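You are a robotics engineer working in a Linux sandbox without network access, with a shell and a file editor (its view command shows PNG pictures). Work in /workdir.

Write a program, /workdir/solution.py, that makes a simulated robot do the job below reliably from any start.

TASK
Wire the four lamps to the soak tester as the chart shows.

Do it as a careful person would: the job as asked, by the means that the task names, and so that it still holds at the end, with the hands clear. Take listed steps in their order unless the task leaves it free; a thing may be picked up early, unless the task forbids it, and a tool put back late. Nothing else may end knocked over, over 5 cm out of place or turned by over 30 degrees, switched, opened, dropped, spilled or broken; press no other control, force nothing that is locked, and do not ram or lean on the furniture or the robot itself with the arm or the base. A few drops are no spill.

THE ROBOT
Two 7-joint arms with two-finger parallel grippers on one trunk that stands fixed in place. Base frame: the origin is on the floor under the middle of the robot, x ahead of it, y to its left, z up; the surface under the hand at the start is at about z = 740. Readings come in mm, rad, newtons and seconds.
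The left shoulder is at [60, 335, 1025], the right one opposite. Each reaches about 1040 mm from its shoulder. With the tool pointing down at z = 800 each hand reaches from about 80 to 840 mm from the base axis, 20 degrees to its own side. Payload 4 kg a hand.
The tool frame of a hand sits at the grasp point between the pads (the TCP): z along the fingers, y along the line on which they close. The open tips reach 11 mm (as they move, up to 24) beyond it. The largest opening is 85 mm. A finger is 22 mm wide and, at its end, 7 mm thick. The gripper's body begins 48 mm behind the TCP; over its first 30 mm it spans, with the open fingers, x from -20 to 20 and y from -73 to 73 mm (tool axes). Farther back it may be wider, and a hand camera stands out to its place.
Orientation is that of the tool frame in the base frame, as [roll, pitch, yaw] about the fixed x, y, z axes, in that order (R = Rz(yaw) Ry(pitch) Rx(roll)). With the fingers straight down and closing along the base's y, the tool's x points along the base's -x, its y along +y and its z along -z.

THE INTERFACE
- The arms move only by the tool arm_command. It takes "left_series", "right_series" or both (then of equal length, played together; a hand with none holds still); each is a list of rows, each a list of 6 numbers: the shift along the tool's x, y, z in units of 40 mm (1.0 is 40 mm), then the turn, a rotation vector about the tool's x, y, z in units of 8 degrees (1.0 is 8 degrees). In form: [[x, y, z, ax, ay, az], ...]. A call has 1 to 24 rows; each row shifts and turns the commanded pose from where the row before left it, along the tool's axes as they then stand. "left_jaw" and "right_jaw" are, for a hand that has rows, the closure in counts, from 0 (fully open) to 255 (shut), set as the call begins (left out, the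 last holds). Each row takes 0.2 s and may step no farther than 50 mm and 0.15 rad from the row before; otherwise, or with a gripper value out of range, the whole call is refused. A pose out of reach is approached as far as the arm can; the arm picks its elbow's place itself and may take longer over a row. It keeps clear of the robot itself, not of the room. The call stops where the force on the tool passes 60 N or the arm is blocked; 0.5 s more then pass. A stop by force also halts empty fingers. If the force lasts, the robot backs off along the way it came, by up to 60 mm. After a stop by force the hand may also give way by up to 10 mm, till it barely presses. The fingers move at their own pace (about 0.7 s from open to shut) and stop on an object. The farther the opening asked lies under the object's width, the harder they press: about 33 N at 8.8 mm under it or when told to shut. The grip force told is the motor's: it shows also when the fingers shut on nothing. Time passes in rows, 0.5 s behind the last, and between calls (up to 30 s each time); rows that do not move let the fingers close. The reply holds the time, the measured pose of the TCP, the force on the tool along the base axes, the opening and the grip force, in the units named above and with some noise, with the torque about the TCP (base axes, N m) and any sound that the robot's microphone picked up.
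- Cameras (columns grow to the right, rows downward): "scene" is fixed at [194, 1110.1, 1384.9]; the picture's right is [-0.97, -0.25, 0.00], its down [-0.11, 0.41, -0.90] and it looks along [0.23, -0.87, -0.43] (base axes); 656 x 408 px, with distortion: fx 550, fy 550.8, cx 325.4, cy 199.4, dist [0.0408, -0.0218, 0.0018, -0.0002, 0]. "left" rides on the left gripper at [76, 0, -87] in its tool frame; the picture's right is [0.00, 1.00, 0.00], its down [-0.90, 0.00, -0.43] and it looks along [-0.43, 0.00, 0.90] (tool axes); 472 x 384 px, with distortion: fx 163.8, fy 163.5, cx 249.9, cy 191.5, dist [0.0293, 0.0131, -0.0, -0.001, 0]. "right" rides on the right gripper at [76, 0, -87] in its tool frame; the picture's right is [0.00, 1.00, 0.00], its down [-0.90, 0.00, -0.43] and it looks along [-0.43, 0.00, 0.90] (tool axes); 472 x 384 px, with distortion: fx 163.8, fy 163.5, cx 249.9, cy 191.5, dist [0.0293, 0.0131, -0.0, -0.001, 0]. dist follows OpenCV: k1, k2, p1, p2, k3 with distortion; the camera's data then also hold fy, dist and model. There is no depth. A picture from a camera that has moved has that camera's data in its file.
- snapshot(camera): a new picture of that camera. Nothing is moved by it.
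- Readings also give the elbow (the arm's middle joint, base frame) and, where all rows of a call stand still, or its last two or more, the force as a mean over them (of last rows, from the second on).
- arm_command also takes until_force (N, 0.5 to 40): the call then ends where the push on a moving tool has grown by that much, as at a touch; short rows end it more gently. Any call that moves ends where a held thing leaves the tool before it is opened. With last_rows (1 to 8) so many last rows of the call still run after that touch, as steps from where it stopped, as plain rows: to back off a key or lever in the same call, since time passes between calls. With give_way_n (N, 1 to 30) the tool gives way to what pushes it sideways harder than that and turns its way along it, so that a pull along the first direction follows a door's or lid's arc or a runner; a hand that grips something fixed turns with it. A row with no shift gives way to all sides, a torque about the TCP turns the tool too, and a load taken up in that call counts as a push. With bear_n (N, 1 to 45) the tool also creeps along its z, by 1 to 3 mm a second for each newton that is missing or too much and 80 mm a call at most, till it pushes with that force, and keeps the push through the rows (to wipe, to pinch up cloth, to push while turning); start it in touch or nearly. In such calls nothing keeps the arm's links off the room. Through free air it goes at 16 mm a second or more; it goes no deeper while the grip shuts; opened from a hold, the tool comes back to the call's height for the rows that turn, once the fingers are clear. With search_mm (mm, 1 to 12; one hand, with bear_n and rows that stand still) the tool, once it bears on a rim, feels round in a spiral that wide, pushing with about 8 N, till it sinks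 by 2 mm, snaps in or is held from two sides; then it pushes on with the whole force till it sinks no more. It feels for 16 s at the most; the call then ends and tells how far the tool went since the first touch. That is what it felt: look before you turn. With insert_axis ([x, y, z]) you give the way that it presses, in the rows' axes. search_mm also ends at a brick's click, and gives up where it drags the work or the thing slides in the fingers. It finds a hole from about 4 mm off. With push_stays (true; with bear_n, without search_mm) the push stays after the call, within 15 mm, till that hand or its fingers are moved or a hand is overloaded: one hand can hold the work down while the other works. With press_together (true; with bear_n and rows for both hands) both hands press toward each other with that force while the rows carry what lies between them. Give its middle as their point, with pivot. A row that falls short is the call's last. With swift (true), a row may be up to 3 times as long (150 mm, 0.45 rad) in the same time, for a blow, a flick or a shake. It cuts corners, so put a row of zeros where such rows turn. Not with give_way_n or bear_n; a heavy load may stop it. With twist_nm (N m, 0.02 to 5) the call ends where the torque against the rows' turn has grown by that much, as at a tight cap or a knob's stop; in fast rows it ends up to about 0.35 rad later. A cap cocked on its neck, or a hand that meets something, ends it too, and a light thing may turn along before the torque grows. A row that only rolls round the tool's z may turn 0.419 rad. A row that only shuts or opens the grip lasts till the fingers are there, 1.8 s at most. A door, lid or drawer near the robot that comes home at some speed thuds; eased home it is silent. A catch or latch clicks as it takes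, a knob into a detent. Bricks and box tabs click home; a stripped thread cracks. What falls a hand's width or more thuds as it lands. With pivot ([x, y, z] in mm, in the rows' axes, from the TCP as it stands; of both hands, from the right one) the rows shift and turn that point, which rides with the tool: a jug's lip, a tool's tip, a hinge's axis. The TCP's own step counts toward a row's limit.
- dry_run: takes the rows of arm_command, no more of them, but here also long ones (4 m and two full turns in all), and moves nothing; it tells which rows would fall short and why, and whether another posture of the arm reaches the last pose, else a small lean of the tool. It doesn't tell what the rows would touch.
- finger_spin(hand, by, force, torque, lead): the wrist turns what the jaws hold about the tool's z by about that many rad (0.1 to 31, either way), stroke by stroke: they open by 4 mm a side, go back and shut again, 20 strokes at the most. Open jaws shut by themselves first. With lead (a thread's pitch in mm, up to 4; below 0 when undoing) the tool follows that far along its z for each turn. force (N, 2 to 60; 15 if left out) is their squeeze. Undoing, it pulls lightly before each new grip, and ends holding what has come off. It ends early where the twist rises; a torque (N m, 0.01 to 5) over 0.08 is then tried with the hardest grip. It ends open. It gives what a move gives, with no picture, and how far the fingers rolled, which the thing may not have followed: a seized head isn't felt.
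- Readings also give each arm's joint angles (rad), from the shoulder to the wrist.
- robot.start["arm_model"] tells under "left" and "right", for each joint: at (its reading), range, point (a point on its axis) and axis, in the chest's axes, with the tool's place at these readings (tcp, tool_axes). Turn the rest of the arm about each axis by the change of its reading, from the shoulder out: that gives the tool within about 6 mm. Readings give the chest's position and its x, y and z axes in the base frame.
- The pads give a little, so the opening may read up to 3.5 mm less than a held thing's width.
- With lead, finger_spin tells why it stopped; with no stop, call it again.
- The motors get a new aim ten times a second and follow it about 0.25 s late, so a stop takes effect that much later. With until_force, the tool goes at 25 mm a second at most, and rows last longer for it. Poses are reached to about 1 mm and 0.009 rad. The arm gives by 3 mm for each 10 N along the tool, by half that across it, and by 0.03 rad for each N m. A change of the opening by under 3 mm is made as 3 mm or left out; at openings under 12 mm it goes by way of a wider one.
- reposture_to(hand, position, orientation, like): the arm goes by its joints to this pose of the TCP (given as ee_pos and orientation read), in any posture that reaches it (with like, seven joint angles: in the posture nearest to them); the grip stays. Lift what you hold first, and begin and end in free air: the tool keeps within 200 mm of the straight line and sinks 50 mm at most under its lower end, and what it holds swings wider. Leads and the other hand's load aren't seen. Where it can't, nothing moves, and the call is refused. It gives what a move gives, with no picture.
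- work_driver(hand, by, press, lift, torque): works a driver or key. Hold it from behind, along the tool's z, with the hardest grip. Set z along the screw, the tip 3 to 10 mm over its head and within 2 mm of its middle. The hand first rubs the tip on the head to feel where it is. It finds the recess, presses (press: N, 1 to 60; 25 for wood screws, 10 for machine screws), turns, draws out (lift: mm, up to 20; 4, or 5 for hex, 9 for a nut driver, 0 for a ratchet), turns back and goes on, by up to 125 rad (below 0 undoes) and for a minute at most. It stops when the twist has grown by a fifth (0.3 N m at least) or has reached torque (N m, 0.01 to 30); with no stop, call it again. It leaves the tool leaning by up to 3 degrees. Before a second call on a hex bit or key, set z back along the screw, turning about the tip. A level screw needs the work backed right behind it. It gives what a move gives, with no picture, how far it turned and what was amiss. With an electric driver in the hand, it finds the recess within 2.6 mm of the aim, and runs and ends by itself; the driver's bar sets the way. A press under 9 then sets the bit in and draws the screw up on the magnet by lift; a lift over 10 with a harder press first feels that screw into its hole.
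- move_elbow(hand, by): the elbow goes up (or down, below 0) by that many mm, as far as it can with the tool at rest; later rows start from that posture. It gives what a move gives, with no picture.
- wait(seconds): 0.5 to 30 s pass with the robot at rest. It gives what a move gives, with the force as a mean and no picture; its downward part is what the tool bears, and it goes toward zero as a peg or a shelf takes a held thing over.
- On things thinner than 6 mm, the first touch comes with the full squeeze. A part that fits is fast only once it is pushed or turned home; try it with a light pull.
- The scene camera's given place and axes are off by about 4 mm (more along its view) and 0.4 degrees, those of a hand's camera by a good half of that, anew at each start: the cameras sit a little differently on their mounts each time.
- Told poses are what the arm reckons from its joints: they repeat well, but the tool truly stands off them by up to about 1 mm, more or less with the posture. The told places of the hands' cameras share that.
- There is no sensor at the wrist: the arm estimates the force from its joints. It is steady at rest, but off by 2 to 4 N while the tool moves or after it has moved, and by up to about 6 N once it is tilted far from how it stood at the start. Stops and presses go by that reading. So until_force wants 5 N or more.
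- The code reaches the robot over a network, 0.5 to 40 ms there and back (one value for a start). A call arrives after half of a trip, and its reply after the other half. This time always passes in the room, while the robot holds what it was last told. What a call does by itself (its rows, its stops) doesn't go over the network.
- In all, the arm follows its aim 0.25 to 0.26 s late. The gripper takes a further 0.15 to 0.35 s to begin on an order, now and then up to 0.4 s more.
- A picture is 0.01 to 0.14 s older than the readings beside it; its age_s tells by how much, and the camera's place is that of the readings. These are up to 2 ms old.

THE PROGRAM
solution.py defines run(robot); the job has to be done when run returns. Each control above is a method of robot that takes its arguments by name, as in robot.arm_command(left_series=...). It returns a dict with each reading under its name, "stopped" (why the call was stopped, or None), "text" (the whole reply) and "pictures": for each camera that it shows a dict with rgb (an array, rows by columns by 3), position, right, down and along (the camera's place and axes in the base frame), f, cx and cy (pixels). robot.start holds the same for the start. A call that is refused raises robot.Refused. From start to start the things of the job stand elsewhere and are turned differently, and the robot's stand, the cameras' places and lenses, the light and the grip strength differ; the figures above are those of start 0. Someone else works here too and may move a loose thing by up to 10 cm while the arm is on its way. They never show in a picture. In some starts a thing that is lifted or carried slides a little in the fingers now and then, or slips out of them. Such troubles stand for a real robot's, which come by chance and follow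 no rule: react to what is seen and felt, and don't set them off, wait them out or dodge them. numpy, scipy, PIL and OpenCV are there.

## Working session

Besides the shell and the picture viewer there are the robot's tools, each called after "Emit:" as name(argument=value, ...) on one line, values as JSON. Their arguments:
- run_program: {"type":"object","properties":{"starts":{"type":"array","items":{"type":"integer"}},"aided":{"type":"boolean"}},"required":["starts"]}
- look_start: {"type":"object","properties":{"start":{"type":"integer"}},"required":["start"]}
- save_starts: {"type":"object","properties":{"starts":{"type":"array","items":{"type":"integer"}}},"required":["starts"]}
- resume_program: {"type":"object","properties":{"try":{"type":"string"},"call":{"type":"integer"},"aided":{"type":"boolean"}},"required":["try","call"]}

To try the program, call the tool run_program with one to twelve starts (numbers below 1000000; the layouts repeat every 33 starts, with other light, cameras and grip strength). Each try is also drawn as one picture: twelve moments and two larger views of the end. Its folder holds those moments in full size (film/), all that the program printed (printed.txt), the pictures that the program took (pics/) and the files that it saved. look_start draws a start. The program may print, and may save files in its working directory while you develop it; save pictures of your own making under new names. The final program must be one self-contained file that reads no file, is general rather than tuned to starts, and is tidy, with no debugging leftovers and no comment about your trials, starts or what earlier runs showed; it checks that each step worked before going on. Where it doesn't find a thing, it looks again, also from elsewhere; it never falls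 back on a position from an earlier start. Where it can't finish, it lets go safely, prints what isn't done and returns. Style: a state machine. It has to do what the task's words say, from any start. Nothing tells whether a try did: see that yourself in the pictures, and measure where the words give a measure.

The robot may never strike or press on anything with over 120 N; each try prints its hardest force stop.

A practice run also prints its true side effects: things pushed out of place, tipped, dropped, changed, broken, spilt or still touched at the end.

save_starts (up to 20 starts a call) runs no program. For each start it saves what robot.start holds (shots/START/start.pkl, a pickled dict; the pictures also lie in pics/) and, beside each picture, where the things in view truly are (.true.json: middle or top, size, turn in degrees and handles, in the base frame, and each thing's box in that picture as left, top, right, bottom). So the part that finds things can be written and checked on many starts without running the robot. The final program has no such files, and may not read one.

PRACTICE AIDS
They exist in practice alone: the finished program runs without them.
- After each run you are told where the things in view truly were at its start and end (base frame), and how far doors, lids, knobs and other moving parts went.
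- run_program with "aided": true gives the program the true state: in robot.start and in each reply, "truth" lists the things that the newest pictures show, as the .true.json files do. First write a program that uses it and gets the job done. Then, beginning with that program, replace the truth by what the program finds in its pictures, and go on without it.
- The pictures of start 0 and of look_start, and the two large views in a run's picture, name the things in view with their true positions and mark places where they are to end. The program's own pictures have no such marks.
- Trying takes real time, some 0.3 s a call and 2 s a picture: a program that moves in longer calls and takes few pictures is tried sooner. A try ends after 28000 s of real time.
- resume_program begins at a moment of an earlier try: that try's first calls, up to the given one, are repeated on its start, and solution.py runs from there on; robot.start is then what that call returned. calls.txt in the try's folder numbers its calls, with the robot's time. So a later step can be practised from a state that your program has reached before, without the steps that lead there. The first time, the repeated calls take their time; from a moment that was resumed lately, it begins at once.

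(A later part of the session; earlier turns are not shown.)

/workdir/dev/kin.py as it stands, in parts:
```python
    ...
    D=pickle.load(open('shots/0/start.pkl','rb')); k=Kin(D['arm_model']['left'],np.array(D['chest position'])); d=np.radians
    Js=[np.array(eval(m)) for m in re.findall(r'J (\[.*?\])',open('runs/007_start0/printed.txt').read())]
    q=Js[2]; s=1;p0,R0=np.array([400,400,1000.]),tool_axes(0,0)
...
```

Emit:
run_program(starts=[234,235,237,239,240,242,245,249,258,259,260,262])

```text
start 234: the program ran to its end; ended at 667 s after 434 calls; force stops 0; side effects: none; picture: runs/039_start234/film.png
truly, at the start (base frame, mm): red lead middle [425.0, 127.0, 742.0]; red plug middle [422.0, -19.0, 746.0], turned 51.0 degrees; red plug middle [471.0, -29.0, 746.0], turned 100.0 degrees; blue lead middle [465.0, -260.0, 743.0]; blue plug middle [432.0, -115.0, 746.0], turned 176.0 degrees; blue plug middle [480.0, -99.0, 746.0], turned 124.0 degrees; yellow lead middle [460.0, 294.0, 742.0]; yellow plug middle [452.0, 135.0, 746.0], turned -138.0 degrees; yellow plug middle [502.0, 141.0, 746.0], turned -14.0 degrees; green lead middle [411.0, -394.0, 742.0]; green plug middle [398.0, -236.0, 746.0], turned -42.0 degrees; green plug middle [447.0, -239.0, 746.0], turned -22.0 degrees
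truly, at the end (base frame, mm): red lead middle [455.0, -109.0, 756.0]; red plug middle [562.0, 55.0, 782.0], turned -149.0 degrees; red plug middle [562.0, -225.0, 782.0], turned -175.0 degrees; blue lead middle [427.0, 167.0, 756.0]; blue plug middle [562.0, 310.0, 782.0], turned 15.0 degrees; blue plug middle [562.0, 5.0, 782.0], turned 0.0 degrees; yellow lead middle [437.0, -168.0, 755.0]; yellow plug middle [562.0, -350.0, 781.0], turned -179.0 degrees; yellow plug middle [562.0, -45.0, 781.0], turned -173.0 degrees; green lead middle [424.0, 35.0, 754.0]; green plug middle [562.0, 185.0, 781.0], turned -25.0 degrees; green plug middle [562.0, -95.0, 781.0], turned 24.0 degrees

start 235: the program ran to its end; ended at 839 s after 534 calls; force stops 0; side effects: none; picture: runs/039_start235/film.png
truly, at the start (base frame, mm): red lead middle [487.0, 114.0, 742.0]; red plug middle [481.0, -45.0, 746.0], turned -108.0 degrees; red plug middle [530.0, -39.0, 746.0], turned -160.0 degrees; blue lead middle [665.0, -376.0, 742.0]; blue plug middle [612.0, -227.0, 746.0], turned -96.0 degrees; blue plug middle [661.0, -217.0, 746.0], turned -131.0 degrees; yellow lead middle [585.0, 139.0, 742.0]; yellow plug middle [618.0, -16.0, 746.0], turned -133.0 degrees; yellow plug middle [665.0, 2.0, 746.0], turned 1.0 degrees; green lead middle [539.0, -320.0, 742.0]; green plug middle [488.0, -170.0, 746.0], turned -29.0 degrees; green plug middle [538.0, -161.0, 746.0], turned -5.0 degrees
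truly, at the end (base frame, mm): red lead middle [573.0, -142.0, 758.0]; red plug middle [711.0, -275.0, 781.0], turned 174.0 degrees; red plug middle [712.0, 5.0, 781.0], turned -178.0 degrees; blue lead middle [599.0, 105.0, 757.0]; blue plug middle [712.0, -45.0, 782.0], turned 33.0 degrees; blue plug middle [712.0, 260.0, 781.0], turned 13.0 degrees; yellow lead middle [590.0, -213.0, 757.0]; yellow plug middle [712.0, -95.0, 782.0], turned 176.0 degrees; yellow plug middle [711.0, -400.0, 781.0], turned -27.0 degrees; green lead middle [618.0, -20.0, 767.0]; green plug middle [712.0, -145.0, 781.0], turned 90.0 degrees; green plug middle [712.0, 135.0, 782.0], turned 18.0 degrees
INSPECT: there is no way to take the green plug
INSPECT: there is no way to take the green plug

start 237: the program ran to its end; ended at 667 s after 447 calls; force stops 0; side effects: none; picture: runs/039_start237/film.png
truly, at the start (base frame, mm): red lead middle [425.0, 354.0, 742.0]; red plug middle [402.0, 197.0, 746.0], turned -85.0 degrees; red plug middle [452.0, 197.0, 746.0], turned -162.0 degrees; blue lead middle [494.0, -270.0, 742.0]; blue plug middle [480.0, -112.0, 746.0], turned -110.0 degrees; blue plug middle [530.0, -116.0, 746.0], turned -146.0 degrees; yellow lead middle [449.0, 249.0, 744.0]; yellow plug middle [483.0, 90.0, 746.0], turned 116.0 degrees; yellow plug middle [524.0, 119.0, 746.0], turned 80.0 degrees; green lead middle [348.0, -151.0, 742.0]; green plug middle [393.0, 1.0, 746.0], turned -64.0 degrees; green plug middle [438.0, -21.0, 746.0], turned -40.0 degrees
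truly, at the end (base frame, mm): red lead middle [423.0, -82.0, 754.0]; red plug middle [561.0, -225.0, 781.0], turned 171.0 degrees; red plug middle [562.0, 55.0, 781.0], turned 178.0 degrees; blue lead middle [488.0, 99.0, 769.0]; blue plug middle [562.0, 5.0, 782.0], turned 51.0 degrees; blue plug middle [562.0, 309.0, 782.0], turned 88.0 degrees; yellow lead middle [497.0, -119.0, 772.0]; yellow plug middle [561.0, -349.0, 782.0], turned 109.0 degrees; yellow plug middle [561.0, -45.0, 781.0], turned 131.0 degrees; green lead middle [471.0, 38.0, 765.0]; green plug middle [562.0, -95.0, 782.0], turned 19.0 degrees; green plug middle [562.0, 185.0, 781.0], turned 19.0 degrees
INSERT: the green plug did not go into port D

start 239: the program ran to its end; ended at 666 s after 432 calls; force stops 0; side effects: none; picture: runs/039_start239/film.png
truly, at the start (base frame, mm): red lead middle [377.0, 229.0, 742.0]; red plug middle [420.0, 77.0, 746.0], turned -155.0 degrees; red plug middle [466.0, 97.0, 746.0], turned -157.0 degrees; blue lead middle [626.0, -260.0, 742.0]; blue plug middle [586.0, -119.0, 746.0], turned 150.0 degrees; blue plug middle [631.0, -97.0, 746.0], turned 105.0 degrees; yellow lead middle [566.0, 147.0, 742.0]; yellow plug middle [494.0, 16.0, 746.0], turned 42.0 degrees; yellow plug middle [535.0, -12.0, 746.0], turned 54.0 degrees; green lead middle [458.0, -197.0, 742.0]; green plug middle [398.0, -50.0, 746.0], turned -25.0 degrees; green plug middle [447.0, -39.0, 746.0], turned -2.0 degrees
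truly, at the end (base frame, mm): red lead middle [523.0, -33.0, 761.0]; red plug middle [662.0, -175.0, 782.0], turned 84.0 degrees; red plug middle [662.0, 105.0, 782.0], turned -138.0 degrees; blue lead middle [534.0, 205.0, 771.0]; blue plug middle [662.0, 55.0, 782.0], turned 111.0 degrees; blue plug middle [662.0, 360.0, 782.0], turned 7.0 degrees; yellow lead middle [531.0, -137.0, 764.0]; yellow plug middle [662.0, -300.0, 782.0], turned -94.0 degrees; yellow plug middle [662.0, 5.0, 782.0], turned -114.0 degrees; green lead middle [524.0, 97.0, 757.0]; green plug middle [662.0, 235.0, 782.0], turned 64.0 degrees; green plug middle [662.0, -45.0, 782.0], turned 74.0 degrees
INSPECT: there is no way to take the blue plug

start 240: the program ran to its end; ended at 795 s after 483 calls; force stops 0; side effects: none; picture: runs/039_start240/film.png
truly, at the start (base frame, mm): red lead middle [445.0, 226.0, 742.0]; red plug middle [463.0, 68.0, 746.0], turned -99.0 degrees; red plug middle [511.0, 81.0, 746.0], turned -151.0 degrees; blue lead middle [632.0, -336.0, 742.0]; blue plug middle [589.0, -183.0, 746.0], turned -99.0 degrees; blue plug middle [638.0, -177.0, 746.0], turned -135.0 degrees; yellow lead middle [573.0, 175.0, 742.0]; yellow plug middle [568.0, 16.0, 746.0], turned -147.0 degrees; yellow plug middle [617.0, 22.0, 746.0], turned -13.0 degrees; green lead middle [447.0, -354.0, 742.0]; green plug middle [478.0, -198.0, 746.0], turned -56.0 degrees; green plug middle [525.0, -216.0, 746.0], turned -35.0 degrees
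truly, at the end (base frame, mm): red lead middle [573.0, -133.0, 755.0]; red plug middle [711.0, -275.0, 781.0], turned -171.0 degrees; red plug middle [712.0, 5.0, 782.0], turned -173.0 degrees; blue lead middle [578.0, 104.0, 755.0]; blue plug middle [712.0, 260.0, 781.0], turned 10.0 degrees; blue plug middle [712.0, -45.0, 782.0], turned 72.0 degrees; yellow lead middle [578.0, -244.0, 755.0]; yellow plug middle [711.0, -400.0, 781.0], turned -170.0 degrees; yellow plug middle [712.0, -95.0, 781.0], turned -179.0 degrees; green lead middle [573.0, -7.0, 756.0]; green plug middle [712.0, 135.0, 781.0], turned 10.0 degrees; green plug middle [712.0, -145.0, 781.0], turned 22.0 degrees

start 242: the program ran to its end; ended at 654 s after 412 calls; force stops 0; side effects: none; picture: runs/039_start242/film.png
truly, at the start (base frame, mm): red lead middle [369.0, 236.0, 741.0]; red plug middle [445.0, 96.0, 746.0], turned -149.0 degrees; red plug middle [484.0, 126.0, 746.0], turned -147.0 degrees; blue lead middle [552.0, -284.0, 742.0]; blue plug middle [583.0, -128.0, 746.0], turned -127.0 degrees; blue plug middle [630.0, -146.0, 746.0], turned -162.0 degrees; yellow lead middle [545.0, 138.0, 742.0]; yellow plug middle [509.0, -16.0, 746.0], turned -158.0 degrees; yellow plug middle [559.0, -20.0, 746.0], turned -24.0 degrees; green lead middle [400.0, -412.0, 742.0]; green plug middle [423.0, -255.0, 746.0], turned -56.0 degrees; green plug middle [470.0, -269.0, 746.0], turned -32.0 degrees
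truly, at the end (base frame, mm): red lead middle [523.0, -134.0, 758.0]; red plug middle [662.0, -275.0, 782.0], turned -156.0 degrees; red plug middle [662.0, 5.0, 781.0], turned 173.0 degrees; blue lead middle [546.0, 126.0, 774.0]; blue plug middle [662.0, 260.0, 782.0], turned -90.0 degrees; blue plug middle [662.0, -45.0, 782.0], turned 44.0 degrees; yellow lead middle [528.0, -246.0, 756.0]; yellow plug middle [662.0, -400.0, 782.0], turned -162.0 degrees; yellow plug middle [662.0, -95.0, 782.0], turned -174.0 degrees; green lead middle [523.0, -7.0, 756.0]; green plug middle [662.0, 135.0, 782.0], turned 11.0 degrees; green plug middle [662.0, -145.0, 782.0], turned 24.0 degrees

start 245: the program ran to its end; ended at 568 s after 367 calls; force stops 0; side effects: none; picture: runs/039_start245/film.png
truly, at the start (base frame, mm): red lead middle [393.0, 130.0, 742.0]; red plug middle [428.0, -25.0, 746.0], turned -92.0 degrees; red plug middle [475.0, -7.0, 746.0], turned -145.0 degrees; blue lead middle [517.0, -264.0, 742.0]; blue plug middle [495.0, -106.0, 746.0], turned -108.0 degrees; blue plug middle [545.0, -108.0, 746.0], turned -143.0 degrees; yellow lead middle [409.0, 254.0, 742.0]; yellow plug middle [481.0, 113.0, 746.0], turned -118.0 degrees; yellow plug middle [521.0, 143.0, 746.0], turned 16.0 degrees; green lead middle [432.0, -333.0, 742.0]; green plug middle [388.0, -180.0, 746.0], turned -31.0 degrees; green plug middle [437.0, -174.0, 746.0], turned -8.0 degrees
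truly, at the end (base frame, mm): red lead middle [474.0, -81.0, 754.0]; red plug middle [611.0, -225.0, 781.0], turned 177.0 degrees; red plug middle [612.0, 55.0, 781.0], turned 169.0 degrees; blue lead middle [504.0, 121.0, 762.0]; blue plug middle [612.0, 310.0, 781.0], turned -5.0 degrees; blue plug middle [612.0, 5.0, 782.0], turned 1.0 degrees; yellow lead middle [476.0, -194.0, 757.0]; yellow plug middle [612.0, -350.0, 782.0], turned -168.0 degrees; yellow plug middle [612.0, -45.0, 782.0], turned -164.0 degrees; green lead middle [491.0, 51.0, 756.0]; green plug middle [612.0, -95.0, 782.0], turned -10.0 degrees; green plug middle [612.0, 185.0, 782.0], turned -8.0 degrees

start 249: the program ran to its end; ended at 737 s after 460 calls; force stops 0; side effects: none; picture: runs/039_start249/film.png
truly, at the start (base frame, mm): red lead middle [467.0, 289.0, 742.0]; red plug middle [392.0, 149.0, 746.0], turned 68.0 degrees; red plug middle [439.0, 133.0, 746.0], turned -175.0 degrees; blue lead middle [589.0, -171.0, 742.0]; blue plug middle [535.0, -22.0, 746.0], turned -95.0 degrees; blue plug middle [584.0, -13.0, 746.0], turned -131.0 degrees; yellow lead middle [549.0, 269.0, 744.0]; yellow plug middle [558.0, 116.0, 746.0], turned 9.0 degrees; yellow plug middle [608.0, 116.0, 746.0], turned 28.0 degrees; green lead middle [456.0, -282.0, 742.0]; green plug middle [436.0, -125.0, 746.0], turned -40.0 degrees; green plug middle [486.0, -126.0, 746.0], turned -17.0 degrees
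truly, at the end (base frame, mm): red lead middle [523.0, -34.0, 759.0]; red plug middle [662.0, -175.0, 781.0], turned -174.0 degrees; red plug middle [662.0, 105.0, 782.0], turned 164.0 degrees; blue lead middle [528.0, 203.0, 755.0]; blue plug middle [662.0, 360.0, 781.0], turned -5.0 degrees; blue plug middle [661.0, 55.0, 781.0], turned -24.0 degrees; yellow lead middle [537.0, -132.0, 771.0]; yellow plug middle [662.0, -300.0, 781.0], turned 27.0 degrees; yellow plug middle [662.0, 5.0, 781.0], turned -166.0 degrees; green lead middle [529.0, 99.0, 767.0]; green plug middle [662.0, -45.0, 782.0], turned 51.0 degrees; green plug middle [662.0, 235.0, 781.0], turned 90.0 degrees
GRASP: the left arm did not arrive: out of reach
GRASP: the left arm did not arrive: out of reach
INSPECT: there is no way to take the blue plug

start 258: the program ran to its end; ended at 664 s after 433 calls; force stops 0; side effects: none; picture: runs/039_start258/film.png
truly, at the start (base frame, mm): red lead middle [478.0, 34.0, 742.0]; red plug middle [462.0, -124.0, 746.0], turned -111.0 degrees; red plug middle [512.0, -121.0, 746.0], turned -163.0 degrees; blue lead middle [562.0, -445.0, 742.0]; blue plug middle [602.0, -292.0, 746.0], turned -130.0 degrees; blue plug middle [648.0, -312.0, 746.0], turned -166.0 degrees; yellow lead middle [664.0, 37.0, 742.0]; yellow plug middle [633.0, -108.0, 746.0], turned 50.0 degrees; yellow plug middle [681.0, -124.0, 746.0], turned 71.0 degrees; green lead middle [422.0, -392.0, 742.0]; green plug middle [426.0, -233.0, 746.0], turned -9.0 degrees; green plug middle [475.0, -242.0, 746.0], turned -20.0 degrees
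truly, at the end (base frame, mm): red lead middle [573.0, -183.0, 757.0]; red plug middle [712.0, -325.0, 782.0], turned -166.0 degrees; red plug middle [712.0, -45.0, 782.0], turned 174.0 degrees; blue lead middle [578.0, 56.0, 756.0]; blue plug middle [712.0, 210.0, 782.0], turned -10.0 degrees; blue plug middle [712.0, -95.0, 782.0], turned -11.0 degrees; yellow lead middle [581.0, -302.0, 771.0]; yellow plug middle [712.0, -145.0, 782.0], turned -170.0 degrees; yellow plug middle [712.0, -450.0, 782.0], turned 90.0 degrees; green lead middle [573.0, -59.0, 756.0]; green plug middle [712.0, 85.0, 782.0], turned 9.0 degrees; green plug middle [712.0, -195.0, 782.0], turned 10.0 degrees

start 259: the program ran to its end; ended at 694 s after 459 calls; force stops 0; side effects: none; picture: runs/039_start259/film.png
truly, at the start (base frame, mm): red lead middle [431.0, 238.0, 742.0]; red plug middle [401.0, 94.0, 746.0], turned 42.0 degrees; red plug middle [448.0, 76.0, 746.0], turned 90.0 degrees; blue lead middle [494.0, -220.0, 742.0]; blue plug middle [428.0, -75.0, 746.0], turned -91.0 degrees; blue plug middle [477.0, -62.0, 746.0], turned -127.0 degrees; yellow lead middle [506.0, 409.0, 742.0]; yellow plug middle [471.0, 255.0, 746.0], turned -158.0 degrees; yellow plug middle [521.0, 251.0, 746.0], turned -24.0 degrees; green lead middle [303.0, -272.0, 742.0]; green plug middle [333.0, -116.0, 746.0], turned -58.0 degrees; green plug middle [380.0, -133.0, 746.0], turned -34.0 degrees
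truly, at the end (base frame, mm): red lead middle [431.0, -9.0, 760.0]; red plug middle [562.0, -125.0, 782.0], turned -159.0 degrees; red plug middle [562.0, 155.0, 782.0], turned 178.0 degrees; blue lead middle [428.0, 254.0, 754.0]; blue plug middle [562.0, 410.0, 782.0], turned 15.0 degrees; blue plug middle [562.0, 105.0, 782.0], turned -26.0 degrees; yellow lead middle [444.0, -96.0, 769.0]; yellow plug middle [562.0, 55.0, 782.0], turned -166.0 degrees; yellow plug middle [562.0, -250.0, 781.0], turned 165.0 degrees; green lead middle [422.0, 134.0, 771.0]; green plug middle [562.0, 285.0, 782.0], turned -143.0 degrees; green plug middle [562.0, 5.0, 782.0], turned 19.0 degrees
GRASP: the fingers shut to 0 mm on the yellow plug

start 260: the program ran to its end; ended at 960 s after 618 calls; force stops 0; side effects: none; picture: runs/039_start260/film.png
truly, at the start (base frame, mm): red lead middle [494.0, 24.0, 742.0]; red plug middle [521.0, -132.0, 746.0], turned -95.0 degrees; red plug middle [568.0, -116.0, 746.0], turned -148.0 degrees; blue lead middle [638.0, -392.0, 743.0]; blue plug middle [592.0, -254.0, 746.0], turned -89.0 degrees; blue plug middle [637.0, -231.0, 746.0], turned -63.0 degrees; yellow lead middle [516.0, 182.0, 742.0]; yellow plug middle [573.0, 34.0, 746.0], turned -124.0 degrees; yellow plug middle [616.0, 59.0, 746.0], turned 10.0 degrees; green lead middle [501.0, -343.0, 742.0]; green plug middle [406.0, -215.0, 746.0], turned -11.0 degrees; green plug middle [450.0, -192.0, 746.0], turned 13.0 degrees
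truly, at the end (base frame, mm): red lead middle [582.0, -210.0, 761.0]; red plug middle [662.0, -45.0, 782.0], turned 116.0 degrees; red plug middle [662.0, -325.0, 782.0], turned 139.0 degrees; blue lead middle [567.0, 75.0, 781.0]; blue plug middle [662.0, -95.0, 782.0], turned -5.0 degrees; blue plug middle [662.0, 210.0, 782.0], turned 179.0 degrees; yellow lead middle [570.0, -301.0, 764.0]; yellow plug middle [662.0, -145.0, 782.0], turned -146.0 degrees; yellow plug middle [662.0, -450.0, 782.0], turned 23.0 degrees; green lead middle [533.0, -24.0, 769.0]; green plug middle [662.0, -195.0, 782.0], turned 48.0 degrees; green plug middle [662.0, 85.0, 782.0], turned 90.0 degrees
INSPECT: there is no way to take the green plug
TEASE_OUT: there is no way to take the blue lead
INSPECT: there is no way to take the blue plug

start 262: the program ran to its end; ended at 645 s after 424 calls; force stops 0; side effects: none; picture: runs/039_start262/film.png
truly, at the start (base frame, mm): red lead middle [431.0, 359.0, 742.0]; red plug middle [392.0, 205.0, 746.0], turned -119.0 degrees; red plug middle [442.0, 201.0, 746.0], turned -172.0 degrees; blue lead middle [441.0, -177.0, 742.0]; blue plug middle [496.0, -29.0, 746.0], turned -136.0 degrees; blue plug middle [540.0, -53.0, 746.0], turned -171.0 degrees; yellow lead middle [572.0, 197.0, 742.0]; yellow plug middle [512.0, 64.0, 746.0], turned 20.0 degrees; yellow plug middle [553.0, 35.0, 746.0], turned 59.0 degrees; green lead middle [308.0, -129.0, 741.0]; green plug middle [338.0, 27.0, 746.0], turned -27.0 degrees; green plug middle [385.0, 10.0, 746.0], turned -15.0 degrees
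truly, at the end (base frame, mm): red lead middle [507.0, -19.0, 757.0]; red plug middle [612.0, 105.0, 782.0], turned -119.0 degrees; red plug middle [612.0, -175.0, 782.0], turned -101.0 degrees; blue lead middle [478.0, 207.0, 756.0]; blue plug middle [612.0, 360.0, 782.0], turned 27.0 degrees; blue plug middle [612.0, 55.0, 783.0], turned 179.0 degrees; yellow lead middle [540.0, -92.0, 777.0]; yellow plug middle [612.0, 5.0, 782.0], turned -102.0 degrees; yellow plug middle [612.0, -300.0, 782.0], turned -174.0 degrees; green lead middle [542.0, 58.0, 779.0]; green plug middle [612.0, -45.0, 782.0], turned 101.0 degrees; green plug middle [612.0, 235.0, 782.0], turned 100.0 degrees
```

View /workdir/runs/039_start260/film.png

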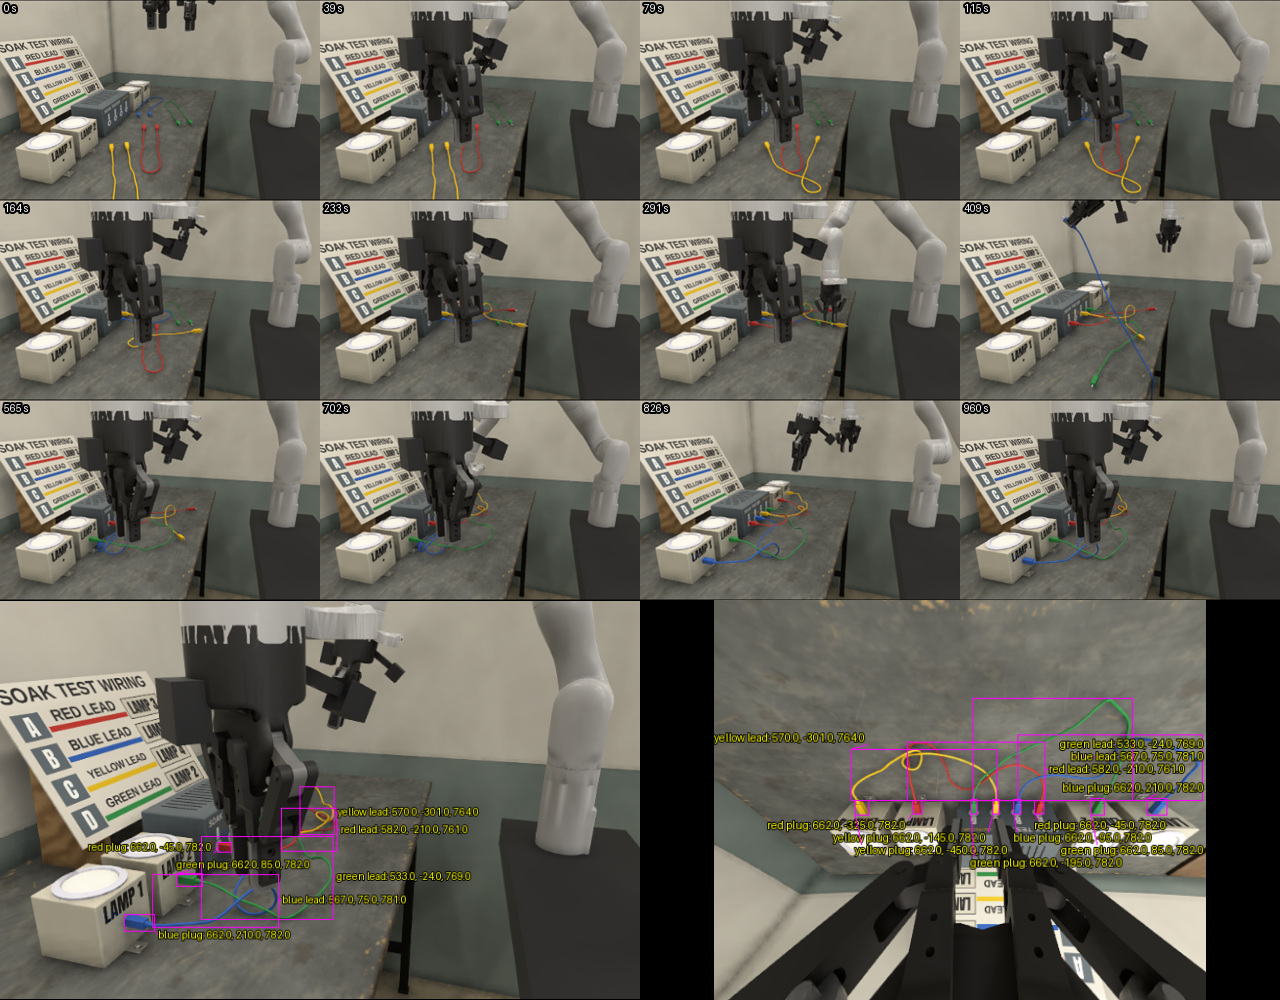

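```bash
cd /workdir && md5sum solution.py runs/037_start200/solution.py runs/039_start262/solution.py; grep -c "Not done" runs/03[79]_*/printed.txt | grep -v ":0"; grep -H -E "slid|shut to|did not go|out of reach" runs/03[79]_*/printed.txt | sed 's/runs\/0.._//; s/\/printed.txt//' | sort -u
```

```text
d24a133862f433d36cd4355ccf3b6d14  solution.py
d24a133862f433d36cd4355ccf3b6d14  runs/037_start200/solution.py
d24a133862f433d36cd4355ccf3b6d14  runs/039_start262/solution.py
start211:INSERT: the red plug has slid in the fingers
start214:GRASP: the fingers shut to 0 mm on the green plug
start214:INSERT: the green plug has slid in the fingers
start217:INSERT: the blue plug has slid in the fingers
start223:CARRY: the right arm did not arrive: out of reach
start223:LAY_DOWN: the right arm did not arrive: out of reach
start223:SURVEY: the right arm did not arrive: out of reach
start237:INSERT: the green plug did not go into port D
start249:GRASP: the left arm did not arrive: out of reach
start259:GRASP: the fingers shut to 0 mm on the yellow plug
```

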